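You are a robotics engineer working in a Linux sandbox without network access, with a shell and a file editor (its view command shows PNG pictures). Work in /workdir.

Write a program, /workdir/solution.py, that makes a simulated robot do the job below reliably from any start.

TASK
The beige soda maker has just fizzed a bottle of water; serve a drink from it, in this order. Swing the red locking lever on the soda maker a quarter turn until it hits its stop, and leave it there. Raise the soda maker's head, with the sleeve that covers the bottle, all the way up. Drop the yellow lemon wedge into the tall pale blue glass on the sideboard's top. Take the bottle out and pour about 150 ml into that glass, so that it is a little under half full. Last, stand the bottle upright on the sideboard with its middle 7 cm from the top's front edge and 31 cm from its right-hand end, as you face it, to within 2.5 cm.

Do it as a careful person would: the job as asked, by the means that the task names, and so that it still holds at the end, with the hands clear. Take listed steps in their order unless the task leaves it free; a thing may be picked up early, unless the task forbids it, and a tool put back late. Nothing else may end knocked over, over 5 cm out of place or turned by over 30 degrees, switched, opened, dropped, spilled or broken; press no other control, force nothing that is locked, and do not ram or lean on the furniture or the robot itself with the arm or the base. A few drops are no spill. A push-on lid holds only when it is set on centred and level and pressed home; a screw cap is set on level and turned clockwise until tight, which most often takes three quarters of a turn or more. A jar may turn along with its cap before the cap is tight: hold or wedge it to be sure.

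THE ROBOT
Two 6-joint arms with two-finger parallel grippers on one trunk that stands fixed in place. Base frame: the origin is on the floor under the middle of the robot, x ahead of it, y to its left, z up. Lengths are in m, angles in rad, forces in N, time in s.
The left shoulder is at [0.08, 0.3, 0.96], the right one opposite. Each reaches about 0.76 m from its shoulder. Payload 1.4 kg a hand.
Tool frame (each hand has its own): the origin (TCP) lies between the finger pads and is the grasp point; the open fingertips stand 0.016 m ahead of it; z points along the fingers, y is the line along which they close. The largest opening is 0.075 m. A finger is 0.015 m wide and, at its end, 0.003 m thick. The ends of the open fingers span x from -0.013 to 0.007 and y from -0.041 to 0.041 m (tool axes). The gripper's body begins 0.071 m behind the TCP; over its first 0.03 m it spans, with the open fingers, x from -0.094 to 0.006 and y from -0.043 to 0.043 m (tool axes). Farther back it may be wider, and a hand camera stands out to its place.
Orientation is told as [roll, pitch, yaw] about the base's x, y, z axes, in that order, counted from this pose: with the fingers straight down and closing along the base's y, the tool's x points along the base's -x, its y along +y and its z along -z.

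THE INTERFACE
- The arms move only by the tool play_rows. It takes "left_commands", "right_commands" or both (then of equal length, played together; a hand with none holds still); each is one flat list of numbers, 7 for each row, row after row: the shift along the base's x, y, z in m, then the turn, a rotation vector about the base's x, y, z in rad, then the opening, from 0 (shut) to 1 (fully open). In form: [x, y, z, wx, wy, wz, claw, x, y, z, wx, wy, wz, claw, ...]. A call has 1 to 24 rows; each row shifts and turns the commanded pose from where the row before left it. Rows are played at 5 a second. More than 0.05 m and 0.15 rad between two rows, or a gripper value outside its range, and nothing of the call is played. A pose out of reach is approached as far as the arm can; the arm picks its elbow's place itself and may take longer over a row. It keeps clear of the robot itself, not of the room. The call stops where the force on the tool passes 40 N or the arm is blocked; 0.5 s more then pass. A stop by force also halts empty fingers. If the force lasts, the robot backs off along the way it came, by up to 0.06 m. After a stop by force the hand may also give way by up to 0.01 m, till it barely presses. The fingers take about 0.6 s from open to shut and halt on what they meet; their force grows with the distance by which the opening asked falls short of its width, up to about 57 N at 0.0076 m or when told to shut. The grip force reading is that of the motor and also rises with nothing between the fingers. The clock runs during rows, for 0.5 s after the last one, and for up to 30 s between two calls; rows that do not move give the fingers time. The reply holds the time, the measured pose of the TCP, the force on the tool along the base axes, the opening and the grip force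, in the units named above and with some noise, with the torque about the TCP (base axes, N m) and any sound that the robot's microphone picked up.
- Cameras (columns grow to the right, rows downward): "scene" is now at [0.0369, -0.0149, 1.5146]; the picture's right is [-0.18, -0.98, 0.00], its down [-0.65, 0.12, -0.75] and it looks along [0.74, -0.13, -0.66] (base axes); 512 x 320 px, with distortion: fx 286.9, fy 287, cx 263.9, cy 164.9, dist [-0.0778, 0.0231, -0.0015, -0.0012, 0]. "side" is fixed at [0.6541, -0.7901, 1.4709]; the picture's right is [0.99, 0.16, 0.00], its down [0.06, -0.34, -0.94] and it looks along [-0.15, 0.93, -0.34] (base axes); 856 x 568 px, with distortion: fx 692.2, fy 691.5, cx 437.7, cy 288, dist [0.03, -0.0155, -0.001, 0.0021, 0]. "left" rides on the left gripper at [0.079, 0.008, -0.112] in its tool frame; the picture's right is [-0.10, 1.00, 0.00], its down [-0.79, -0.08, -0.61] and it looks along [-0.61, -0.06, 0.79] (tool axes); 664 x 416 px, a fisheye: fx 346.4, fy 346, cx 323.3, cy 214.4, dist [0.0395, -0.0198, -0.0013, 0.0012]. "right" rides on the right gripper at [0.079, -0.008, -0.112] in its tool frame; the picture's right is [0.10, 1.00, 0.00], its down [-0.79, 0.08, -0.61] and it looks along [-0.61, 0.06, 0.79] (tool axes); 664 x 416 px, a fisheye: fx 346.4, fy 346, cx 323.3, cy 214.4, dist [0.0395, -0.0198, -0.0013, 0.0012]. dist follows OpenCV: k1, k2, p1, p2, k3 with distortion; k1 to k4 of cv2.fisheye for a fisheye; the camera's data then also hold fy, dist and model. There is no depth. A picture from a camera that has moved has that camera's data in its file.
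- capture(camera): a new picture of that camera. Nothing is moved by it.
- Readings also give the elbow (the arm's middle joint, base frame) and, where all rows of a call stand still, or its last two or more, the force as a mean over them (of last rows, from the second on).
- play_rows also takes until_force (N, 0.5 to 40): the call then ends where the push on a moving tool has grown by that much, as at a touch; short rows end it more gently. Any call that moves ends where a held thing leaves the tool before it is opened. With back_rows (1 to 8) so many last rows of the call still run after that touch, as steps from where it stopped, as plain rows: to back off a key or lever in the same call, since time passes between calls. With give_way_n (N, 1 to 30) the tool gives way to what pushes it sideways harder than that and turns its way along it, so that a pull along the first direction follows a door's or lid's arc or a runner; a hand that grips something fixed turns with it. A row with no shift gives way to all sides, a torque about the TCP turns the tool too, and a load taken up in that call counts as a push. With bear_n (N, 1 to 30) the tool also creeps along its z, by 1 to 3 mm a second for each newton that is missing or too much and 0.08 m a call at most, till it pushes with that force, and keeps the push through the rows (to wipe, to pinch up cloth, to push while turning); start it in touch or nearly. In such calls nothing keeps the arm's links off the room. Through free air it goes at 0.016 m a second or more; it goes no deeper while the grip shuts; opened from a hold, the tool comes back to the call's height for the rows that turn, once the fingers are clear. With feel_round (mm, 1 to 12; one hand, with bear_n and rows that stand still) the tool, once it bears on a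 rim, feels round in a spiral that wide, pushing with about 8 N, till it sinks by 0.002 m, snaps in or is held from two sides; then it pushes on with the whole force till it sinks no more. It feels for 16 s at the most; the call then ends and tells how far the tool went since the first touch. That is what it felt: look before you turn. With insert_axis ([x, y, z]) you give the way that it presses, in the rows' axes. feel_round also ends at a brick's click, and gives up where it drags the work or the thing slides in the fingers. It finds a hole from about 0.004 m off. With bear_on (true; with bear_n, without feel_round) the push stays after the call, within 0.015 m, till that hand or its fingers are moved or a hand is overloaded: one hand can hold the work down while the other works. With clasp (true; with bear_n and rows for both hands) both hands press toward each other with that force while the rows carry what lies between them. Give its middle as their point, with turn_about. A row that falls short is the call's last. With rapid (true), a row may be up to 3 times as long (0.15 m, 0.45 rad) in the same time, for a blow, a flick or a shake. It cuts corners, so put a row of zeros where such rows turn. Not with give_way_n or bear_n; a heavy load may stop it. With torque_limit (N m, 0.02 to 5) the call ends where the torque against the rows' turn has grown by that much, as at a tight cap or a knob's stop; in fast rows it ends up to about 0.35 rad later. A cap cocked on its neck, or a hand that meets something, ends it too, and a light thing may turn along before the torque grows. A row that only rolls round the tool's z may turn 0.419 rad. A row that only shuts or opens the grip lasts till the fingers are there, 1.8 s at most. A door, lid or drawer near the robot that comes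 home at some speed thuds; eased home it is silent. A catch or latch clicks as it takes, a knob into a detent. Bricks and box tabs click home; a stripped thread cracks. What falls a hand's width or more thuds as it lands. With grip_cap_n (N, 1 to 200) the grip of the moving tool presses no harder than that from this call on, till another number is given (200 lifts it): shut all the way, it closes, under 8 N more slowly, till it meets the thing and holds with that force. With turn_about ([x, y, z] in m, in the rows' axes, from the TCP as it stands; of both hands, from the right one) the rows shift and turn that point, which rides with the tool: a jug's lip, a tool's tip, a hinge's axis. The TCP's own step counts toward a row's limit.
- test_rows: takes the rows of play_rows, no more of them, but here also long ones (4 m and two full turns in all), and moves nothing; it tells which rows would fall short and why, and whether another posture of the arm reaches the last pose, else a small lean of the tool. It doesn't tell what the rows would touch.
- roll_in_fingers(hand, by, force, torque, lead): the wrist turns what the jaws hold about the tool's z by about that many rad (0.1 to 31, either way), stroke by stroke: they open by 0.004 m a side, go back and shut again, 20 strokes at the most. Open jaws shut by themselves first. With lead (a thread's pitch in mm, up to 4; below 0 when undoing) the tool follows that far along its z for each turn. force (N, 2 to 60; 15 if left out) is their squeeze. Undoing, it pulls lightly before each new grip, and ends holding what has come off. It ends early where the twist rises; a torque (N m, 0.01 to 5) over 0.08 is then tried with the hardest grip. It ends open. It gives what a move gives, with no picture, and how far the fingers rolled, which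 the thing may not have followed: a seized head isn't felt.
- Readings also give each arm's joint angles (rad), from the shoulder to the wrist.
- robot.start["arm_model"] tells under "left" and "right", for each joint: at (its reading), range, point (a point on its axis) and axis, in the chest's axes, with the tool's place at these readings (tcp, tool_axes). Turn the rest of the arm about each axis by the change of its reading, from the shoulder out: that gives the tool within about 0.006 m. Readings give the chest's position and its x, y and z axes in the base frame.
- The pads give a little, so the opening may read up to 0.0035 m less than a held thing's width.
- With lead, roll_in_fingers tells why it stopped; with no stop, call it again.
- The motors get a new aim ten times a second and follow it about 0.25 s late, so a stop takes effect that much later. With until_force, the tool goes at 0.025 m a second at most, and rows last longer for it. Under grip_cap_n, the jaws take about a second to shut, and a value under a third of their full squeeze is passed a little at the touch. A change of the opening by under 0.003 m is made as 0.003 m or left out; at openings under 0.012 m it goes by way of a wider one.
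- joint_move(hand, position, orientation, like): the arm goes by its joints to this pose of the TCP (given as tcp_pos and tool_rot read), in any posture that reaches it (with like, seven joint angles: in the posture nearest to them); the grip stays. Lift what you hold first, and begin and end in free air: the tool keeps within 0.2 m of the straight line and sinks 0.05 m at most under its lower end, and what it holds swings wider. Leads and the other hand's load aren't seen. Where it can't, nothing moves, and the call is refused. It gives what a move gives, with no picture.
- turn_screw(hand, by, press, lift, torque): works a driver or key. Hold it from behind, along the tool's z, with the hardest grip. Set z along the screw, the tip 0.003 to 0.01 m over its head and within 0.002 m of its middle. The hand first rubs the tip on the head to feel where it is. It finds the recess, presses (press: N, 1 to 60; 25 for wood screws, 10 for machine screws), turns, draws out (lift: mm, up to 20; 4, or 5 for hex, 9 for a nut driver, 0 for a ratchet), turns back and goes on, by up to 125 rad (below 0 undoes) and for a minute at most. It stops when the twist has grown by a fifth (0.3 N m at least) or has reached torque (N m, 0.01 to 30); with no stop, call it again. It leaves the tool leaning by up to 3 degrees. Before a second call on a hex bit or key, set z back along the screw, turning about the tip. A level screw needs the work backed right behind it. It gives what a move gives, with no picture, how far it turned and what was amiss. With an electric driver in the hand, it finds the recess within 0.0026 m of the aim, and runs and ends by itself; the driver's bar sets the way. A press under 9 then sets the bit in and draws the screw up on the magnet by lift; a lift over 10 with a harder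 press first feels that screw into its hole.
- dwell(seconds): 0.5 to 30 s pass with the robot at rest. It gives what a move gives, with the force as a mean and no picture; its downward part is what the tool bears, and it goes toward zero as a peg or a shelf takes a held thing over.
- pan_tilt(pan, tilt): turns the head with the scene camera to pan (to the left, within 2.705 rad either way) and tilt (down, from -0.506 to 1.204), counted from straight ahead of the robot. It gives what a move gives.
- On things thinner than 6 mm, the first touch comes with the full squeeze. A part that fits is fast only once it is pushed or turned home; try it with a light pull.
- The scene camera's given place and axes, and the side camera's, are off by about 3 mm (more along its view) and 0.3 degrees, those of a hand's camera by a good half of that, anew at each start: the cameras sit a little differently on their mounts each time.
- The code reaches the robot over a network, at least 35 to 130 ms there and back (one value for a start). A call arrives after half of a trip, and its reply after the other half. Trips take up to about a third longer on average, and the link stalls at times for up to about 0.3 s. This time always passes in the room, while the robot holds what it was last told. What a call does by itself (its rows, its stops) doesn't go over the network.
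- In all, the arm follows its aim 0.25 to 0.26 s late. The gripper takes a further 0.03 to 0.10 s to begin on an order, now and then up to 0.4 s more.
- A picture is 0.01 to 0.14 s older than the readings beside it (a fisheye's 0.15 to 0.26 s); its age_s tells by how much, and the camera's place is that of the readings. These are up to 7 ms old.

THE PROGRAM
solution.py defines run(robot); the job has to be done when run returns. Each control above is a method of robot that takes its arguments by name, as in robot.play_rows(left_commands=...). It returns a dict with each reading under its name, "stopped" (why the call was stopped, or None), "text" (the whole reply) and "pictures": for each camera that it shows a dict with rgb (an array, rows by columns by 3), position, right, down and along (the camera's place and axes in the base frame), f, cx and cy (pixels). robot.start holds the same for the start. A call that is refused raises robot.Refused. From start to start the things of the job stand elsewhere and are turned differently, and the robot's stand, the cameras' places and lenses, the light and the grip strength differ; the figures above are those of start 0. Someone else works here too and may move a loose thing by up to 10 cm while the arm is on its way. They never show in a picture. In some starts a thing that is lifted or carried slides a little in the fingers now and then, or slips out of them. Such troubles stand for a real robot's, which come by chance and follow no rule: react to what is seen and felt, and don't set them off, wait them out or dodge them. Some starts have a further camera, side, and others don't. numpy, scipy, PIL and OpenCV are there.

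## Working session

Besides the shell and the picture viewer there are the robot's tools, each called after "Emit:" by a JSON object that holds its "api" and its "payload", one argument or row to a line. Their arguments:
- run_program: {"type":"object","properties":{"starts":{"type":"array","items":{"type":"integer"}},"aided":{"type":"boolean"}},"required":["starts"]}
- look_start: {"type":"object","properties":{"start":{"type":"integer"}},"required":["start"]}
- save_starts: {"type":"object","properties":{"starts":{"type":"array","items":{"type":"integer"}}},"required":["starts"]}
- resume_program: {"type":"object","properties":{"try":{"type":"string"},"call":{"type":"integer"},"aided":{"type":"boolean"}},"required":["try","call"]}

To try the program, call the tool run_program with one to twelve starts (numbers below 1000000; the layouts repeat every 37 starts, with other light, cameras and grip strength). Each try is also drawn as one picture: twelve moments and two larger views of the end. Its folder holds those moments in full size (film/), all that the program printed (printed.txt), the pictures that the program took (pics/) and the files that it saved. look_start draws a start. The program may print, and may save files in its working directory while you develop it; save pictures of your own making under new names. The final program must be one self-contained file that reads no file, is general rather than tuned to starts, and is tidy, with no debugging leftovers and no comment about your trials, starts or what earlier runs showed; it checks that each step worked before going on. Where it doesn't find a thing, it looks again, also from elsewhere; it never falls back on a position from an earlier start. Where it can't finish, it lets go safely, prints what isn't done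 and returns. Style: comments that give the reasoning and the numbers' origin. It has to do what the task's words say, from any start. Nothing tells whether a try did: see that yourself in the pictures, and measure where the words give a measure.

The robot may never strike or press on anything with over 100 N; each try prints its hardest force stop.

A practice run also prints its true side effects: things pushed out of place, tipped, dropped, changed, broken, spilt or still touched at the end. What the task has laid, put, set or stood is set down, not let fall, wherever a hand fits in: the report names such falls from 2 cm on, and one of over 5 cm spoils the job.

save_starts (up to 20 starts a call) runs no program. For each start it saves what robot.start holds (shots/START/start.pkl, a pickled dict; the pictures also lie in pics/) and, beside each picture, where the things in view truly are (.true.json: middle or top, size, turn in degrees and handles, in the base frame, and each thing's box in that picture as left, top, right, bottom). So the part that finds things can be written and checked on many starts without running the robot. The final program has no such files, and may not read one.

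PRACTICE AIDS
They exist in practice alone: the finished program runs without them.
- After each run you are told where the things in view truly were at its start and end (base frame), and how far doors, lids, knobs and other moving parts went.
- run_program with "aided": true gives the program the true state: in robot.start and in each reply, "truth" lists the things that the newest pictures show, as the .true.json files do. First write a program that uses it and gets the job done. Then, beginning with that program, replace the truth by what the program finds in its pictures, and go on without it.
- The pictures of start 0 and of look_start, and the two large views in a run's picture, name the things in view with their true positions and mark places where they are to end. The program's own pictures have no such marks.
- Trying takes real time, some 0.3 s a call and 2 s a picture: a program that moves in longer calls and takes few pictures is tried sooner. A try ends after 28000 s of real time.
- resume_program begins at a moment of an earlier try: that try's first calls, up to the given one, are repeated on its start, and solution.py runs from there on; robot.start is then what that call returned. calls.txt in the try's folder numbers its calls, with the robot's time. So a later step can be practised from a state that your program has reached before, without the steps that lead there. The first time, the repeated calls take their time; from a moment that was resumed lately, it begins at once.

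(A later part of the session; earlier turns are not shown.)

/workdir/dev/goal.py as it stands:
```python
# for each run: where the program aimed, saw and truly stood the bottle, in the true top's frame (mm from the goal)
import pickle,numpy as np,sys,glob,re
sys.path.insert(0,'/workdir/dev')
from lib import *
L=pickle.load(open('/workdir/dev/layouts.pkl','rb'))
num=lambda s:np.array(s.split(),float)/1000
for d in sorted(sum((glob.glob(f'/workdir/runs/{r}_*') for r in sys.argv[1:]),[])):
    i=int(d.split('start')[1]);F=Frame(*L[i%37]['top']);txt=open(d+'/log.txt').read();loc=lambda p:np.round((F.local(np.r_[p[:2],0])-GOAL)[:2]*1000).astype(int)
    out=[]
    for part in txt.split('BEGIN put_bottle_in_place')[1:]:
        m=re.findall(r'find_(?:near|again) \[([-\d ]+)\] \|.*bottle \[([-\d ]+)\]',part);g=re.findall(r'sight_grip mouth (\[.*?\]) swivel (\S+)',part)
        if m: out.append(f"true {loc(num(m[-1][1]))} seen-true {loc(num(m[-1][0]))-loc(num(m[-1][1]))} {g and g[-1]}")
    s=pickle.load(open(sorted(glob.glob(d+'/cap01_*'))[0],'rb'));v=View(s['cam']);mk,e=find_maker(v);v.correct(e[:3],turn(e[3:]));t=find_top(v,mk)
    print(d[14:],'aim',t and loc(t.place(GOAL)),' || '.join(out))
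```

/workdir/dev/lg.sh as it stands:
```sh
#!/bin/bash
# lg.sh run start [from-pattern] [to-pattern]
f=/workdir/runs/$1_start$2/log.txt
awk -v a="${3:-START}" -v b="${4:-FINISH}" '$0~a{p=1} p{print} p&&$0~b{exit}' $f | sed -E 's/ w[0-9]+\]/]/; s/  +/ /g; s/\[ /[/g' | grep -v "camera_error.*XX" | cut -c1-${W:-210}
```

Emit:
{"api": "run_program", "payload": {
  "starts": [374,376,385,386,392,394,399,400,401,402,405,381],
  "aided": true
}}

```text
start 374: the program ran to its end; ended at 183 s after 132 calls; force stops 0; side effects: none; picture: runs/050_start374/film.png
truly, at the start (base frame, m): soda maker catch middle [0.706, -0.03, 1.176], turned to 0.0 degrees (shut 0.0, open 90.0); soda maker head middle [0.657, 0.023, 1.132], slid to 0.135 (shut 0.0, open 0.138); lemon wedge middle [0.477, 0.165, 0.867], turned -9.0 degrees; tall glass middle [0.592, -0.106, 0.925], turned -7.0 degrees; soda bottle middle [0.656, 0.023, 0.989], turned 180.0 degrees; sideboard top [0.511, 0.76, 0.86], turned -180.0 degrees; filter spigot middle [0.644, 0.283, 1.044], turned to 0.0 degrees (shut 0.0, open 60.0); linen cupboard drawer middle [0.624, 0.1, 0.733], slid to 0.0 (shut 0.0, open 0.304); water filter middle [0.734, 0.283, 0.99], turned -90.0 degrees; dispenser knob middle [0.606, 0.62, 1.026], turned to 0.0 degrees (shut 0.0, open 360.0); filter reservoir middle [0.756, 0.283, 1.145], turned -90.0 degrees; cereal dispenser middle [0.676, 0.62, 1.035], turned -90.0 degrees
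truly, at the end (base frame, m): soda maker catch middle [0.699, -0.034, 1.176], turned to 90.0 degrees (shut 0.0, open 90.0); soda maker head middle [0.654, 0.024, 1.267], slid to 0.0001 (shut 0.0, open 0.138); lemon wedge middle [0.592, -0.109, 0.876], turned -27.0 degrees; tall glass middle [0.592, -0.106, 0.925], turned -7.0 degrees; soda bottle middle [0.518, 0.067, 0.975], turned 173.0 degrees; sideboard top [0.511, 0.76, 0.86], turned -180.0 degrees; dispenser knob middle [0.606, 0.62, 1.026], turned to 0.0 degrees (shut 0.0, open 360.0); cereal dispenser middle [0.676, 0.62, 1.035], turned -90.0 degrees; filter spigot middle [0.644, 0.283, 1.044], turned to 0.0 degrees (shut 0.0, open 60.0)
truly, parts that move: soda maker catch turns from 0 (shut) to 90 (open) degrees: 0 at the start, 0 to 90 on the way, 90 at the end; soda maker head slides from 0 (shut) to 138 (open) mm: 135 at the start, 0 to 135 on the way, 0.1 at the end; filter spigot turns from 0 (shut) to 60 (open) degrees: 0 at the start, 0 to 0 on the way, 0 at the end; linen cupboard drawer slides from 0 (shut) to 304 (open) mm: 0 at the start, 0 to 0 on the way, 0 at the end; dispenser knob turns from 0 (shut) to 360 (open) degrees: 0 at the start, 0 to 0 on the way, 0 at the end; fizz button slides from 0 (shut) to 3 (open) mm: -0 at the start, -0 to -0 on the way, -0 at the end; ice button slides from 0 (shut) to 3 (open) mm: -0 at the start, -0 to -0 on the way, -0 at the end
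swing26<90> squee48<90> lift_83 serve117 pour_163 put_b182 | seen 142 ml, bottle 401 -> 244 w1129

start 376: the program ran to its end; ended at 190 s after 140 calls; force stops 0; side effects: none; picture: runs/050_start376/film.png
truly, at the start (base frame, m): soda maker catch middle [0.706, 0.028, 1.176], turned to 0.0 degrees (shut 0.0, open 90.0); soda maker head middle [0.657, 0.081, 1.132], slid to 0.135 (shut 0.0, open 0.138); lemon wedge middle [0.468, 0.251, 0.867], turned 60.0 degrees; tall glass middle [0.68, -0.101, 0.925], turned 155.0 degrees; soda bottle middle [0.656, 0.081, 0.989], turned 180.0 degrees; linen cupboard drawer middle [0.624, 0.2, 0.733], slid to 0.0 (shut 0.0, open 0.304); filter spigot middle [0.644, 0.341, 1.044], turned to 0.0 degrees (shut 0.0, open 60.0); water filter middle [0.734, 0.341, 0.99], turned -90.0 degrees; fizz button middle [0.661, 0.081, 1.159], slid to -0.0 (shut 0.0, open 0.003); filter reservoir middle [0.756, 0.341, 1.145], turned -90.0 degrees
truly, at the end (base frame, m): soda maker catch middle [0.698, 0.023, 1.176], turned to 90.0 degrees (shut 0.0, open 90.0); soda maker head middle [0.654, 0.082, 1.267], slid to 0.0001 (shut 0.0, open 0.138); lemon wedge middle [0.682, -0.109, 0.876], turned 17.0 degrees; tall glass middle [0.68, -0.101, 0.925], turned 155.0 degrees; soda bottle middle [0.519, 0.163, 0.975], turned -176.0 degrees; sideboard top [0.511, 0.86, 0.86], turned -180.0 degrees; dispenser knob middle [0.606, 0.72, 1.026], turned to 0.0 degrees (shut 0.0, open 360.0); filter spigot middle [0.644, 0.341, 1.044], turned to 0.0 degrees (shut 0.0, open 60.0)
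truly, parts that move: soda maker catch turns from 0 (shut) to 90 (open) degrees: 0 at the start, 0 to 90 on the way, 90 at the end; soda maker head slides from 0 (shut) to 138 (open) mm: 135 at the start, 0 to 135 on the way, 0.1 at the end; linen cupboard drawer slides from 0 (shut) to 304 (open) mm: 0 at the start, 0 to 0 on the way, 0 at the end; filter spigot turns from 0 (shut) to 60 (open) degrees: 0 at the start, 0 to 0 on the way, 0 at the end; fizz button slides from 0 (shut) to 3 (open) mm: -0 at the start, -0 to -0 on the way, -0 at the end; dispenser knob turns from 0 (shut) to 360 (open) degrees: 0 at the start, 0 to 0 on the way, 0 at the end
swing23<90> squee46<90> lift_82 serve119 pour_166 put_b189 | seen 145 ml, bottle 394 -> 248 w1111

start 385: the program ran to its end; ended at 189 s after 135 calls; force stops 0; side effects: none; picture: runs/050_start385/film.png
truly, at the start (base frame, m): soda maker catch middle [0.706, 0.035, 1.176], turned to 0.0 degrees (shut 0.0, open 90.0); soda maker head middle [0.657, 0.088, 1.132], slid to 0.135 (shut 0.0, open 0.138); lemon wedge middle [0.536, 0.189, 0.867], turned 22.0 degrees; tall glass middle [0.663, -0.117, 0.925], turned -82.0 degrees; soda bottle middle [0.656, 0.088, 0.989], turned 180.0 degrees; sideboard top [0.511, 0.86, 0.86], turned -180.0 degrees; linen cupboard drawer middle [0.624, 0.2, 0.733], slid to 0.0 (shut 0.0, open 0.304); filter spigot middle [0.644, 0.348, 1.044], turned to 0.0 degrees (shut 0.0, open 60.0); water filter middle [0.734, 0.348, 0.99], turned -90.0 degrees; fizz button middle [0.661, 0.088, 1.159], slid to -0.0 (shut 0.0, open 0.003); filter reservoir middle [0.756, 0.348, 1.145], turned -90.0 degrees
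truly, at the end (base frame, m): soda maker catch middle [0.698, 0.031, 1.176], turned to 90.0 degrees (shut 0.0, open 90.0); soda maker head middle [0.654, 0.089, 1.267], slid to 0.0001 (shut 0.0, open 0.138); lemon wedge middle [0.667, -0.119, 0.876], turned 11.0 degrees; tall glass middle [0.663, -0.117, 0.925], turned -82.0 degrees; soda bottle middle [0.514, 0.161, 0.975], turned -170.0 degrees; sideboard top [0.511, 0.86, 0.86], turned -180.0 degrees; dispenser knob middle [0.606, 0.72, 1.026], turned to 0.0 degrees (shut 0.0, open 360.0); filter spigot middle [0.644, 0.348, 1.044], turned to 0.0 degrees (shut 0.0, open 60.0)
truly, parts that move: soda maker catch turns from 0 (shut) to 90 (open) degrees: 0 at the start, 0 to 90 on the way, 90 at the end; soda maker head slides from 0 (shut) to 138 (open) mm: 135 at the start, 0 to 135 on the way, 0.1 at the end; linen cupboard drawer slides from 0 (shut) to 304 (open) mm: 0 at the start, 0 to 0 on the way, 0 at the end; filter spigot turns from 0 (shut) to 60 (open) degrees: 0 at the start, 0 to 0 on the way, 0 at the end; fizz button slides from 0 (shut) to 3 (open) mm: -0 at the start, -0 to -0 on the way, -0 at the end; dispenser knob turns from 0 (shut) to 360 (open) degrees: 0 at the start, 0 to 0 on the way, 0 at the end
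swing25<90> squee46<90> lift_80 serve115 pour_164 put_b188 | seen 153 ml, bottle 404 -> 239 w1237

start 386: the program ran to its end; ended at 191 s after 134 calls; force stops 0; side effects: none; picture: runs/050_start386/film.png
truly, at the start (base frame, m): soda maker catch middle [0.706, -0.023, 1.176], turned to 0.0 degrees (shut 0.0, open 90.0); soda maker head middle [0.657, 0.03, 1.132], slid to 0.135 (shut 0.0, open 0.138); lemon wedge middle [0.533, 0.221, 0.867], turned -48.0 degrees; tall glass middle [0.632, -0.168, 0.925], turned -42.0 degrees; soda bottle middle [0.656, 0.03, 0.989], turned 180.0 degrees; filter spigot middle [0.644, 0.29, 1.044], turned to 0.0 degrees (shut 0.0, open 60.0); linen cupboard drawer middle [0.624, 0.1, 0.733], slid to 0.0 (shut 0.0, open 0.304); water filter middle [0.734, 0.29, 0.99], turned -90.0 degrees; dispenser knob middle [0.606, 0.62, 1.026], turned to 0.0 degrees (shut 0.0, open 360.0); filter reservoir middle [0.756, 0.29, 1.145], turned -90.0 degrees; cereal dispenser middle [0.676, 0.62, 1.035], turned -90.0 degrees
truly, at the end (base frame, m): soda maker catch middle [0.697, -0.026, 1.176], turned to 90.0 degrees (shut 0.0, open 90.0); soda maker head middle [0.653, 0.033, 1.267], slid to 0.0001 (shut 0.0, open 0.138); lemon wedge middle [0.64, -0.163, 0.876], turned -52.0 degrees; tall glass middle [0.632, -0.168, 0.925], turned -42.0 degrees; soda bottle middle [0.518, 0.064, 0.975], turned -172.0 degrees; sideboard top [0.511, 0.76, 0.86], turned -180.0 degrees; dispenser knob middle [0.606, 0.62, 1.026], turned to 0.0 degrees (shut 0.0, open 360.0); cereal dispenser middle [0.676, 0.62, 1.035], turned -90.0 degrees; filter spigot middle [0.644, 0.29, 1.044], turned to 0.0 degrees (shut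 0.0, open 60.0)
truly, parts that move: soda maker catch turns from 0 (shut) to 90 (open) degrees: 0 at the start, 0 to 90 on the way, 90 at the end; soda maker head slides from 0 (shut) to 138 (open) mm: 135 at the start, 0 to 135 on the way, 0.1 at the end; filter spigot turns from 0 (shut) to 60 (open) degrees: 0 at the start, 0 to 0 on the way, 0 at the end; linen cupboard drawer slides from 0 (shut) to 304 (open) mm: 0 at the start, 0 to 0 on the way, 0 at the end; dispenser knob turns from 0 (shut) to 360 (open) degrees: 0 at the start, 0 to 0 on the way, 0 at the end; fizz button slides from 0 (shut) to 3 (open) mm: -0 at the start, -0 to -0 on the way, -0 at the end; ice button slides from 0 (shut) to 3 (open) mm: -0 at the start, -0 to -0 on the way, -0 at the end
swing26<90> squee48<90> lift_83 serve120 pour_169 put_b191 | seen 151 ml, bottle 404 -> 237 w1255

start 392: the program ran to its end; ended at 206 s after 150 calls; force stops 0; side effects: none; picture: runs/050_start392/film.png
truly, at the start (base frame, m): soda maker catch middle [0.706, -0.044, 1.176], turned to 0.0 degrees (shut 0.0, open 90.0); soda maker head middle [0.657, 0.009, 1.132], slid to 0.135 (shut 0.0, open 0.138); lemon wedge middle [0.56, 0.261, 0.867], turned 8.0 degrees; tall glass middle [0.51, -0.092, 0.925], turned -38.0 degrees; soda bottle middle [0.656, 0.009, 0.989], turned 180.0 degrees; sideboard top [0.511, 0.76, 0.86], turned -180.0 degrees; filter spigot middle [0.644, 0.269, 1.044], turned to 0.0 degrees (shut 0.0, open 60.0); linen cupboard drawer middle [0.624, 0.1, 0.733], slid to 0.0 (shut 0.0, open 0.304); water filter middle [0.734, 0.269, 0.99], turned -90.0 degrees; dispenser knob middle [0.606, 0.62, 1.026], turned to 0.0 degrees (shut 0.0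, open 360.0); filter reservoir middle [0.756, 0.269, 1.145], turned -90.0 degrees; cereal dispenser middle [0.676, 0.62, 1.035], turned -90.0 degrees
truly, at the end (base frame, m): soda maker catch middle [0.697, -0.048, 1.176], turned to 90.0 degrees (shut 0.0, open 90.0); soda maker head middle [0.654, 0.011, 1.267], slid to 0.0001 (shut 0.0, open 0.138); lemon wedge middle [0.5, -0.095, 0.876], turned 105.0 degrees; tall glass middle [0.51, -0.092, 0.925], turned -38.0 degrees; soda bottle middle [0.517, 0.07, 0.975], turned 168.0 degrees; dispenser knob middle [0.606, 0.62, 1.026], turned to 0.0 degrees (shut 0.0, open 360.0); cereal dispenser middle [0.676, 0.62, 1.035], turned -90.0 degrees; ice button middle [0.502, 0.91, 0.96], slid to -0.0 (shut 0.0, open 0.003); filter spigot middle [0.644, 0.269, 1.044], turned to 0.0 degrees (shut 0.0, open 60.0)
truly, parts that move: soda maker catch turns from 0 (shut) to 90 (open) degrees: 0 at the start, 0 to 90 on the way, 90 at the end; soda maker head slides from 0 (shut) to 138 (open) mm: 135 at the start, 0 to 135 on the way, 0.1 at the end; filter spigot turns from 0 (shut) to 60 (open) degrees: 0 at the start, 0 to 0 on the way, 0 at the end; linen cupboard drawer slides from 0 (shut) to 304 (open) mm: 0 at the start, 0 to 0 on the way, 0 at the end; dispenser knob turns from 0 (shut) to 360 (open) degrees: 0 at the start, 0 to 0 on the way, 0 at the end; ice button slides from 0 (shut) to 3 (open) mm: -0 at the start, -0 to -0 on the way, -0 at the end; fizz button slides from 0 (shut) to 3 (open) mm: -0 at the start, -0 to -0 on the way, -0 at the end
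swing27<90> squee48<90> lift_83 serve_lemon!(the lemon wedge isn't where it was seen) serve135 pour_186 put_b205 | seen 151 ml, bottle 401 -> 253 w1251

start 394: the program ran to its end; ended at 298 s after 202 calls; force stops 0; side effects: none; picture: runs/050_start394/film.png
truly, at the start (base frame, m): soda maker catch middle [0.627, -0.038, 1.176], turned to 0.0 degrees (shut 0.0, open 90.0); soda maker head middle [0.63, 0.035, 1.132], slid to 0.135 (shut 0.0, open 0.138); lemon wedge middle [0.549, 0.2, 0.867], turned 72.0 degrees; tall glass middle [0.491, 0.003, 0.925], turned -36.0 degrees; soda bottle middle [0.629, 0.035, 0.989], turned 135.0 degrees; sideboard top [0.969, 0.671, 0.86], turned 135.0 degrees; lid middle [0.566, -0.212, 0.868], turned 135.0 degrees; linen cupboard drawer middle [0.583, 0.124, 0.733], slid to 0.0 (shut 0.0, open 0.304); filter spigot middle [0.805, 0.228, 1.044], turned to 0.0 degrees (shut 0.0, open 60.0); soda maker middle [0.661, 0.003, 1.08], turned -135.0 degrees; fizz button middle [0.633, 0.032, 1.159], slid to -0.0 (shut 0.0, open 0.003)
truly, at the end (base frame, m): soda maker catch middle [0.619, -0.037, 1.176], turned to 90.0 degrees (shut 0.0, open 90.0); soda maker head middle [0.627, 0.036, 1.267], slid to 0.0001 (shut 0.0, open 0.138); lemon wedge middle [0.49, -0.004, 0.876], turned 159.0 degrees; tall glass middle [0.491, 0.003, 0.925], turned -36.0 degrees; soda bottle middle [0.48, 0.174, 0.975], turned 149.0 degrees; sideboard top [0.969, 0.671, 0.86], turned 135.0 degrees
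truly, parts that move: soda maker catch turns from 0 (shut) to 90 (open) degrees: 0 at the start, 0 to 90 on the way, 90 at the end; soda maker head slides from 0 (shut) to 138 (open) mm: 135 at the start, 0 to 135 on the way, 0.1 at the end; linen cupboard drawer slides from 0 (shut) to 304 (open) mm: 0 at the start, 0 to 0 on the way, 0 at the end; filter spigot turns from 0 (shut) to 60 (open) degrees: 0 at the start, 0 to 0 on the way, 0 at the end; fizz button slides from 0 (shut) to 3 (open) mm: -0 at the start, -0 to -0 on the way, -0 at the end
swing_lever!(the lever didn't go far enough) swing_lever!(the lever didn't go far enough) swing89<90> squee116<90> lift_148 serve_lemon!(the lemon wedge isn't where it was seen) serve_lemon!(the left hand was stopped: stopped in row 4 (left hand): the held thing left the tool; the commanded pose is now the measured one) serve229 pour_280 put_b298 | seen 144 ml, bottle 394 -> 244 w1314

start 399: the program ran to its end; ended at 185 s after 118 calls; force stops 0; side effects: none; picture: runs/050_start399/film.png
truly, at the start (base frame, m): soda maker catch middle [0.706, 0.032, 1.176], turned to 0.0 degrees (shut 0.0, open 90.0); soda maker head middle [0.657, 0.085, 1.132], slid to 0.135 (shut 0.0, open 0.138); lemon wedge middle [0.512, 0.323, 0.867], turned -36.0 degrees; tall glass middle [0.576, -0.115, 0.925], turned 34.0 degrees; soda bottle middle [0.656, 0.085, 0.989], turned 180.0 degrees; filter spigot middle [0.644, 0.345, 1.044], turned to 0.0 degrees (shut 0.0, open 60.0); linen cupboard drawer middle [0.624, 0.05, 0.733], slid to 0.0 (shut 0.0, open 0.304); dispenser knob middle [0.606, 0.57, 1.026], turned to 0.0 degrees (shut 0.0, open 360.0); water filter middle [0.734, 0.345, 0.99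], turned -90.0 degrees; cereal dispenser middle [0.676, 0.57, 1.035], turned -90.0 degrees; fizz button middle [0.661, 0.085, 1.159], slid to -0.0 (shut 0.0, open 0.003); filter reservoir middle [0.756, 0.345, 1.145], turned -90.0 degrees
truly, at the end (base frame, m): soda maker catch middle [0.698, 0.028, 1.176], turned to 90.0 degrees (shut 0.0, open 90.0); soda maker head middle [0.654, 0.086, 1.267], slid to 0.0001 (shut 0.0, open 0.138); lemon wedge middle [0.586, -0.108, 0.877], turned -53.0 degrees; tall glass middle [0.576, -0.115, 0.925], turned 34.0 degrees; soda bottle middle [0.519, 0.022, 0.975], turned 170.0 degrees; sideboard top [0.511, 0.71, 0.86], turned -180.0 degrees; dispenser knob middle [0.606, 0.57, 1.026], turned to 0.0 degrees (shut 0.0, open 360.0); cereal dispenser middle [0.676, 0.57, 1.035], turned -90.0 degrees; filter spigot middle [0.644, 0.345, 1.044], turned to 0.0 degrees (shut 0.0, open 60.0)
truly, parts that move: soda maker catch turns from 0 (shut) to 90 (open) degrees: 0 at the start, 0 to 90 on the way, 90 at the end; soda maker head slides from 0 (shut) to 138 (open) mm: 135 at the start, 0 to 135 on the way, 0.1 at the end; filter spigot turns from 0 (shut) to 60 (open) degrees: 0 at the start, 0 to 0 on the way, 0 at the end; linen cupboard drawer slides from 0 (shut) to 304 (open) mm: 0 at the start, 0 to 0 on the way, 0 at the end; dispenser knob turns from 0 (shut) to 360 (open) degrees: 0 at the start, 0 to 0 on the way, 0 at the end; fizz button slides from 0 (shut) to 3 (open) mm: -0 at the start, -0 to -0 on the way, -0 at the end; ice button slides from 0 (shut) to 3 (open) mm: -0 at the start, -0 to -0 on the way, -0 at the end; china cupboard drawer slides from 0 (shut) to 304 (open) mm: 0 at the start, 0 to 0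 on the way, 0 at the end
swing28<90> squee52<90> lift_90 serve129 pour_169 put_b184 | seen 159 ml, bottle 217 -> 251 w1116

start 400: the program ran to its end; ended at 181 s after 123 calls; force stops 0; side effects: none; picture: runs/050_start400/film.png
truly, at the start (base frame, m): soda maker catch middle [0.706, -0.062, 1.176], turned to 0.0 degrees (shut 0.0, open 90.0); soda maker head middle [0.657, -0.009, 1.132], slid to 0.135 (shut 0.0, open 0.138); lemon wedge middle [0.503, 0.196, 0.867], turned 60.0 degrees; tall glass middle [0.508, -0.194, 0.925], turned -126.0 degrees; soda bottle middle [0.656, -0.009, 0.989], turned 180.0 degrees; filter spigot middle [0.644, 0.251, 1.044], turned to 0.0 degrees (shut 0.0, open 60.0); linen cupboard drawer middle [0.624, 0.1, 0.733], slid to 0.0 (shut 0.0, open 0.304); water filter middle [0.734, 0.251, 0.99], turned -90.0 degrees; dispenser knob middle [0.606, 0.62, 1.026], turned to 0.0 degrees (shut 0.0, open 360.0); filter reservoir middle [0.756, 0.251, 1.145], turned -90.0 degrees; cereal dispenser middle [0.676, 0.62, 1.035], turned -90.0 degrees
truly, at the end (base frame, m): soda maker catch middle [0.7, -0.068, 1.176], turned to 90.0 degrees (shut 0.0, open 90.0); soda maker head middle [0.655, -0.01, 1.267], slid to 0.0001 (shut 0.0, open 0.138); lemon wedge middle [0.524, -0.194, 0.884], turned 0.0 degrees; tall glass middle [0.508, -0.194, 0.925], turned -126.0 degrees; soda bottle middle [0.519, 0.064, 0.975], turned -159.0 degrees; dispenser knob middle [0.606, 0.62, 1.026], turned to 0.0 degrees (shut 0.0, open 360.0); cereal dispenser middle [0.676, 0.62, 1.035], turned -90.0 degrees; filter spigot middle [0.644, 0.251, 1.044], turned to 0.0 degrees (shut 0.0, open 60.0)
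truly, parts that move: soda maker catch turns from 0 (shut) to 90 (open) degrees: 0 at the start, 0 to 90 on the way, 90 at the end; soda maker head slides from 0 (shut) to 138 (open) mm: 135 at the start, 0 to 135 on the way, 0.1 at the end; filter spigot turns from 0 (shut) to 60 (open) degrees: 0 at the start, 0 to 0 on the way, 0 at the end; linen cupboard drawer slides from 0 (shut) to 304 (open) mm: 0 at the start, 0 to 0 on the way, 0 at the end; dispenser knob turns from 0 (shut) to 360 (open) degrees: 0 at the start, 0 to 0 on the way, 0 at the end; fizz button slides from 0 (shut) to 3 (open) mm: -0 at the start, -0 to -0 on the way, -0 at the end; ice button slides from 0 (shut) to 3 (open) mm: -0 at the start, -0 to -0 on the way, -0 at the end
swing27<90> squee49<90> lift_81 serve121 pour_164 put_b180 | seen 142 ml, bottle 399 -> 248 w1123

start 401: the program ran to its end; ended at 186 s after 132 calls; force stops 0; side effects: none; picture: runs/050_start401/film.png
truly, at the start (base frame, m): soda maker catch middle [0.706, 0.055, 1.176], turned to 0.0 degrees (shut 0.0, open 90.0); soda maker head middle [0.657, 0.108, 1.132], slid to 0.135 (shut 0.0, open 0.138); lemon wedge middle [0.5, 0.146, 0.867], turned -166.0 degrees; tall glass middle [0.478, -0.081, 0.925], turned 86.0 degrees; soda bottle middle [0.656, 0.108, 0.989], turned 180.0 degrees; sideboard top [0.511, 0.71, 0.86], turned -180.0 degrees; filter spigot middle [0.644, 0.368, 1.044], turned to 0.0 degrees (shut 0.0, open 60.0); linen cupboard drawer middle [0.624, 0.05, 0.733], slid to 0.0 (shut 0.0, open 0.304); dispenser knob middle [0.606, 0.57, 1.026], turned to 0.0 degrees (shut 0.0, open 360.0); water filter middle [0.734, 0.368, 0.99], turned -90.0 degrees; cereal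 dispenser middle [0.676, 0.57, 1.035], turned -90.0 degrees; fizz button middle [0.661, 0.108, 1.159], slid to -0.0 (shut 0.0, open 0.003); filter reservoir middle [0.756, 0.368, 1.145], turned -90.0 degrees; soda maker middle [0.701, 0.108, 1.08], turned -90.0 degrees
truly, at the end (base frame, m): soda maker catch middle [0.699, 0.05, 1.176], turned to 90.0 degrees (shut 0.0, open 90.0); soda maker head middle [0.654, 0.108, 1.267], slid to 0.0001 (shut 0.0, open 0.138); lemon wedge middle [0.479, -0.086, 0.876], turned 97.0 degrees; tall glass middle [0.478, -0.081, 0.925], turned 86.0 degrees; soda bottle middle [0.515, 0.02, 0.975], turned 165.0 degrees; sideboard top [0.511, 0.71, 0.86], turned -180.0 degrees; dispenser knob middle [0.606, 0.57, 1.026], turned to 0.0 degrees (shut 0.0, open 360.0); filter spigot middle [0.644, 0.368, 1.044], turned to 0.0 degrees (shut 0.0, open 60.0); cereal dispenser middle [0.676, 0.57, 1.035], turned -90.0 degrees
truly, parts that move: soda maker catch turns from 0 (shut) to 90 (open) degrees: 0 at the start, 0 to 90 on the way, 90 at the end; soda maker head slides from 0 (shut) to 138 (open) mm: 135 at the start, 0 to 135 on the way, 0.1 at the end; filter spigot turns from 0 (shut) to 60 (open) degrees: 0 at the start, 0 to 0 on the way, 0 at the end; linen cupboard drawer slides from 0 (shut) to 304 (open) mm: 0 at the start, 0 to 0 on the way, 0 at the end; dispenser knob turns from 0 (shut) to 360 (open) degrees: 0 at the start, 0 to 0 on the way, 0 at the end; fizz button slides from 0 (shut) to 3 (open) mm: -0 at the start, -0 to -0 on the way, -0 at the end; ice button slides from 0 (shut) to 3 (open) mm: -0 at the start, -0 to -0 on the way, -0 at the end
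swing26<90> squee47<90> lift_82 serve118 pour_165 put_b185 | seen 147 ml, bottle 399 -> 244 w1216

start 402: the program ran to its end; ended at 193 s after 137 calls; force stops 0; side effects: none; picture: runs/050_start402/film.png
truly, at the start (base frame, m): soda maker catch middle [0.706, 0.008, 1.176], turned to 0.0 degrees (shut 0.0, open 90.0); soda maker head middle [0.657, 0.061, 1.132], slid to 0.135 (shut 0.0, open 0.138); lemon wedge middle [0.512, 0.126, 0.867], turned -153.0 degrees; tall glass middle [0.578, -0.266, 0.925], turned -115.0 degrees; soda bottle middle [0.656, 0.061, 0.989], turned 180.0 degrees; sideboard top [0.511, 0.66, 0.86], turned -180.0 degrees; filter spigot middle [0.644, 0.321, 1.044], turned to 0.0 degrees (shut 0.0, open 60.0); dispenser knob middle [0.606, 0.52, 1.026], turned to 0.0 degrees (shut 0.0, open 360.0); water filter middle [0.734, 0.321, 0.99], turned -90.0 degrees; cereal dispenser middle [0.676, 0.52, 1.035], turned -90.0 degrees; linen cupboard drawer middle [0.624, 0.0, 0.733], slid to 0.0 (shut 0.0, open 0.304); filter reservoir middle [0.756, 0.321, 1.145], turned -90.0 degrees; fizz button middle [0.661, 0.061, 1.159], slid to -0.0 (shut 0.0, open 0.003)
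truly, at the end (base frame, m): soda maker catch middle [0.696, 0.004, 1.176], turned to 90.0 degrees (shut 0.0, open 90.0); soda maker head middle [0.652, 0.063, 1.267], slid to 0.0001 (shut 0.0, open 0.138); lemon wedge middle [0.577, -0.259, 0.876], turned -175.0 degrees; tall glass middle [0.578, -0.266, 0.925], turned -115.0 degrees; soda bottle middle [0.515, -0.035, 0.975], turned 165.0 degrees; sideboard top [0.511, 0.66, 0.86], turned -180.0 degrees; dispenser knob middle [0.606, 0.52, 1.026], turned to 0.0 degrees (shut 0.0, open 360.0); ice button middle [0.502, 0.81, 0.96], slid to -0.0 (shut 0.0, open 0.003); ice maker lid middle [0.607, 0.87, 1.065], turned to -0.0 degrees (shut 0.0, open 86.0); cereal dispenser middle [0.676, 0.52, 1.035], turned -90.0 degrees
truly, parts that move: soda maker catch turns from 0 (shut) to 90 (open) degrees: 0 at the start, 0 to 90 on the way, 90 at the end; soda maker head slides from 0 (shut) to 138 (open) mm: 135 at the start, 0 to 135 on the way, 0.1 at the end; filter spigot turns from 0 (shut) to 60 (open) degrees: 0 at the start, 0 to 0 on the way, 0 at the end; dispenser knob turns from 0 (shut) to 360 (open) degrees: 0 at the start, 0 to 0 on the way, 0 at the end; linen cupboard drawer slides from 0 (shut) to 304 (open) mm: 0 at the start, 0 to 0 on the way, 0 at the end; fizz button slides from 0 (shut) to 3 (open) mm: -0 at the start, -0 to -0 on the way, -0 at the end; ice maker lid turns from 0 (shut) to 86 (open) degrees: -0 at the start, -0 to -0 on the way, -0 at the end; ice button slides from 0 (shut) to 3 (open) mm: -0 at the start, -0 to -0 on the way, -0 at the end
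swing30<90> squee52<90> lift_90 serve128 pour_drink!(the right hand was stopped: stopped in row 15 (right hand): the arm was blocked; the commanded pose is now the measured one) pour_177 put_b193 | seen 153 ml, bottle 397 -> 246 w1242

start 405: the program ran to its end; ended at 182 s after 123 calls; force stops 0; side effects: none; picture: runs/050_start405/film.png
truly, at the start (base frame, m): soda maker catch middle [0.674, -0.085, 1.176], turned to 0.0 degrees (shut 0.0, open 90.0); soda maker head middle [0.677, -0.012, 1.132], slid to 0.135 (shut 0.0, open 0.138); lemon wedge middle [0.585, 0.179, 0.867], turned -83.0 degrees; tall glass middle [0.433, -0.054, 0.925], turned -148.0 degrees; soda bottle middle [0.677, -0.012, 0.989], turned 135.0 degrees; sideboard top [1.04, 0.6, 0.86], turned 135.0 degrees; lid middle [0.636, -0.283, 0.868], turned 135.0 degrees; linen cupboard drawer middle [0.653, 0.054, 0.733], slid to 0.0 (shut 0.0, open 0.304)
truly, at the end (base frame, m): soda maker catch middle [0.665, -0.085, 1.176], turned to 90.0 degrees (shut 0.0, open 90.0); soda maker head middle [0.672, -0.012, 1.267], slid to 0.0001 (shut 0.0, open 0.138); lemon wedge middle [0.438, -0.055, 0.876], turned -75.0 degrees; tall glass middle [0.433, -0.054, 0.925], turned -148.0 degrees; soda bottle middle [0.55, 0.1, 0.975], turned 142.0 degrees; sideboard top [1.04, 0.6, 0.86], turned 135.0 degrees
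truly, parts that move: soda maker catch turns from 0 (shut) to 90 (open) degrees: 0 at the start, 0 to 90 on the way, 90 at the end; soda maker head slides from 0 (shut) to 138 (open) mm: 135 at the start, 0 to 135 on the way, 0.1 at the end; linen cupboard drawer slides from 0 (shut) to 304 (open) mm: 0 at the start, 0 to 0 on the way, 0 at the end; fizz button slides from 0 (shut) to 3 (open) mm: -0 at the start, -0 to -0 on the way, -0 at the end; filter spigot turns from 0 (shut) to 60 (open) degrees: 0 at the start, 0 to 0 on the way, 0 at the end
swing27<90> squee49<90> lift_84 serve120 pour_167 put_b182 | seen 163 ml, bottle 389 -> 237 w1242

start 381: the program ran to its end; ended at 170 s after 35 calls; force stops 0; side effects: none; picture: runs/050_start381/film.png
truly, at the start (base frame, m): soda maker catch middle [0.742, 0.067, 1.176], turned to 0.0 degrees (shut 0.0, open 90.0); soda maker head middle [0.693, 0.12, 1.132], slid to 0.135 (shut 0.0, open 0.138); lemon wedge middle [0.481, 0.21, 0.867], turned -44.0 degrees; tall glass middle [0.648, -0.136, 0.925], turned -67.0 degrees; soda bottle middle [0.692, 0.12, 0.989], turned 180.0 degrees; linen cupboard drawer middle [0.624, 0.15, 0.733], slid to 0.0 (shut 0.0, open 0.304); filter spigot middle [0.68, 0.38, 1.044], turned to 0.0 degrees (shut 0.0, open 60.0); water filter middle [0.77, 0.38, 0.99], turned -90.0 degrees; fizz button middle [0.697, 0.12, 1.159], slid to -0.0 (shut 0.0, open 0.003); dispenser knob middle [0.606, 0.67, 1.026], turned to 0.0 degrees (shut 0.0, open 360.0)
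truly, at the end (base frame, m): soda maker catch middle [0.742, 0.067, 1.176], turned to 0.0 degrees (shut 0.0, open 90.0); soda maker head middle [0.693, 0.12, 1.132], slid to 0.135 (shut 0.0, open 0.138); lemon wedge middle [0.481, 0.21, 0.867], turned -44.0 degrees; tall glass middle [0.648, -0.136, 0.925], turned -67.0 degrees; soda bottle middle [0.692, 0.12, 0.989], turned 180.0 degrees; sideboard top [0.511, 0.81, 0.86], turned -180.0 degrees; dispenser knob middle [0.606, 0.67, 1.026], turned to 0.0 degrees (shut 0.0, open 360.0)
truly, parts that move: soda maker catch turns from 0 (shut) to 90 (open) degrees: 0 at the start, 0 to 0 on the way, 0 at the end; soda maker head slides from 0 (shut) to 138 (open) mm: 135 at the start, 135 to 135 on the way, 135 at the end; linen cupboard drawer slides from 0 (shut) to 304 (open) mm: 0 at the start, 0 to 0 on the way, 0 at the end; filter spigot turns from 0 (shut) to 60 (open) degrees: 0 at the start, 0 to 0 on the way, 0 at the end; fizz button slides from 0 (shut) to 3 (open) mm: -0 at the start, -0 to -0 on the way, -0 at the end; dispenser knob turns from 0 (shut) to 360 (open) degrees: 0 at the start, 0 to 0 on the way, 0 at the end
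Given up, because no hand gets at the lever.
Not done: swing the lever to its stop.
Not done: loosen the maker's head.
Not done: raise the maker's head.
Not done: leave the lever at its stop.
Not done: drop the lemon wedge into the glass.
Not done: pour the drink.
Not done: stand the bottle in its place.
swing_lever!(the left arm is shorter than it reads) swing_lever!(no hand gets at the lever) swing_lever!(no hand gets at the lever) swing_lever!(no hand gets at the lever) swing_lever!(no hand gets at the lever) swing_lever!(no hand gets at the lever) swing_lever!(no hand gets at the lever) swing_lever!(no hand gets at the lever) w543
```

```bash
cd /workdir; python3 dev/goal.py 050; W=210 bash dev/lg.sh 050 381 | cut -c1-210 | head -30; echo; grep -n "bottle_holds\|tilt_to\|watch_glass" runs/050_start399/log.txt | cut -c1-130 | head -50
```

```text
050_start374 aim [10  4] true [-2 -3] seen-true [13  6] ('[0 1 1]', '0.4')
050_start376 aim [ 7 -2] true [-1 -7] seen-true [9 1] ('[ 4  1 -1]', '0.2')
050_start381 aim [-1 -3] 
050_start385 aim [-1 -6] true [-6 -9] seen-true [ 1 -2] ('[ 0  0 -2]', '3.8')
050_start386 aim [ 6 -2] true [-2 -6] seen-true [ 7 -2] ('[ 0  0 -2]', '4.1')
050_start392 aim [2 3] true [-3  0] seen-true [2 3] ('[0 2 0]', '1.1')
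050_start394 aim [-18   9] true [-3 -7] seen-true [0 5] ('[ 1  1 -6]', '15.1')
050_start399 aim [1 7] true [-1  2] seen-true [2 4] ('[ 2  0 -3]', '17.8')
050_start400 aim [13  2] true [-1 -6] seen-true [15  3] ('[ 0  0 -3]', '3.6')
050_start401 aim [ 0 -6] true [-5  0] seen-true [ 1 -6] ('[ 0  0 -6]', '2.7')
050_start402 aim [4 3] true [-5 -5] seen-true [4 2] ('[ 6  0 -6]', '32.2')
050_start405 aim [3 3] true [ -2 -10] seen-true [3 7] ('[-2  1 -1]', '0.7')
[0 0s] START lever 0 pivot [742 62] lift 0 wedge [481 210 867] glass [648 -136 925] bottle [692 120 989]
[3 0s] bottle_holds 398.99326258019136
[4 0s] find_glass [649 -139 0] true [648 -136 925]
[4 0s] locate_glass floor change 0.00
[5 0s] find_near [790 379 860] | lever 0 pivot [742 62] lift 0 wedge [481 210 867] glass [648 -136 925] bottle [692 120 989]
[5 0s] BEGIN swing_lever
[5 0s] plan_lever l c1.51 room 7 spare 8 p [700 44 1218] az -14 pitch 22 wyaw 13 roll 96 gap 0.075 F [2.4 2.5 2.6 2.6 2.6 2.8] end 52
[9 37s] camera_error score 0.76 n 239 shift [-38 2 18] turn [-1.2 -4.3 -0.4]
[9 37s] learn l cap 6 moved [-41 2 26] total [-41 2 26] [-1.2 -4.3 -0.4] at [571 69 1259]
[9 37s] TROUBLE swing_lever the left arm is shorter than it reads | lever 0 pivot [742 62] lift 0 wedge [481 210 867] glass [648 -136 925] bottle [692 120 989]
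[12 43s] locate_maker [742 61 1185] 0.1 | lever 0 pivot [742 62] lift 0 wedge [481 210 867] glass [648 -136 925] bottle [692 120 989]
[13 43s] camera_error score 0.81 n 242 shift [0 0 1] turn [-0. 0. 0.]
[13 43s] fit_moving score 0.80 n 242 shift [-1 0 1] turn [-0. 0. 0.] value 0.0472 +- 0.1467 part 0.95 0.78 | lever 0 pivot [742 62] lift 0 wedge [481 210 867] glass [648 -136 925] bottle [692 120 989]
[14 43s] find_glass [648 -138 0] true [648 -136 925]
[14 43s] locate_glass floor change 0.01
[14 43s] BEGIN swing_lever
[14 43s] plan_lever NONE
[14 43s] TROUBLE swing_lever no hand gets at the lever | lever 0 pivot [742 62] lift 0 wedge [481 210 867] glass [648 -136 925] bottle [692 120 989]
[15 43s] locate_maker [742 61 1185] -0.0 | lever 0 pivot [742 62] lift 0 wedge [481 210 867] glass [648 -136 925] bottle [692 120 989]
[16 43s] camera_error score 0.81 n 242 shift [0 0 1] turn [-0. 0. 0.]
[16 43s] fit_moving score 0.81 n 242 shift [-1 0 1] turn [-0. 0. 0.] value 0.0476 +- 0.1467 part 0.95 0.78 | lever 0 pivot [742 62] lift 0 wedge [481 210 867] glass [648 -136 925] bottle [692 120 989]
[17 43s] find_glass [649 -139 0] true [648 -136 925]
[17 43s] locate_glass floor change 0.02
[17 43s] BEGIN swing_lever
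[17 43s] plan_lever NONE
[17 43s] TROUBLE swing_lever no hand gets at the lever | lever 0 pivot [742 62] lift 0 wedge [481 210 867] glass [648 -136 925] bottle [692 120 989]
[18 43s] locate_maker [742 61 1185] 0.0 | lever 0 pivot [742 62] lift 0 wedge [481 210 867] glass [648 -136 925] bottle [692 120 989]
[19 43s] camera_error score 0.81 n 242 shift [0 0 1] turn [-0. 0. 0.]
[19 43s] fit_moving score 0.81 n 242 shift [-1 0 1] turn [-0. 0. 0.] value 0.0017 +- 0.1467 part 0.95 0.78 | lever 0 pivot [742 62] lift 0 wedge [481 210 867] glass [648 -136 925] bottle [692 120 989]
[20 43s] find_glass [648 -138 0] true [648 -136 925]

2:[3 0s w10]     bottle_holds 217.41549038800835
85:[83 149s w505]     tilt_to 30.0 miss [-3  1 23] [ 2.7 -3.8  0.4] bottle 30
86:[84 150s w509]     tilt_to 55.0 miss [-1  1 24] [ 2.7 -3.5 -0.2] bottle 55
87:[85 151s w516]     tilt_to 77.0 miss [ 3  0 23] [ 2.3 -3.5 -0.6] bottle 71
91:[88 155s w619]     tilt_to 84.0 miss [ 1  1 20] [ 2.  -3.5  0.2] bottle 82
93:[91 158s w734]     tilt_to 89.0 miss [-2  0 -4] [-0.1  0.4  0.2] bottle 87
95:[92 158s w751]     watch_glass None cap 31
96:[93 159s w810]     tilt_to 90.5 miss [-3  0 -4] [-0.6  0.3 -0.1] bottle 89
98:[94 159s w821]     watch_glass None cap 32
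99:[95 160s w860]     tilt_to 92.0 miss [-2 -1 -7] [-0.9  0.6 -0.5] bottle 91
101:[96 160s w872]     watch_glass None cap 33
102:[97 162s w911]     tilt_to 92.7 miss [ -3  -1 -10] [-1.1  1.  -0.4] bottle 92
104:[98 162s w924]     watch_glass 145 cap 34
105:[99 163s w955]     tilt_to 84.7 miss [ -2   1 -13] [-1.7  1.3 -0.4] bottle 84
107:[101 164s w990]     watch_glass 159 cap 35
108:[103 166s w1027]     tilt_to 55.0 miss [-3  2  1] [ 0.7  0.9 -0. ] bottle 53
109:[104 167s w1039]     tilt_to 30.0 miss [-2  1  5] [ 1.2 -0.  -0.2] bottle 28
110:[106 169s w1052]     tilt_to 0.0 miss [ 0  0 10] [ 1.4 -0.9 -0.9] bottle 1
123:[118 184s w1116]     bottle_holds 250.8640273707789
```

```bash
cd /workdir; W=230 bash dev/lg.sh 050 394 0 200 | cut -c1-230 | grep -v "find_glass\|floor change\|trim miss" | head -64
```

```text
[0 0s] START lever 0 pivot [624 -41] lift 0 wedge [549 200 867] glass [491 3 925] bottle [629 35 989]
```

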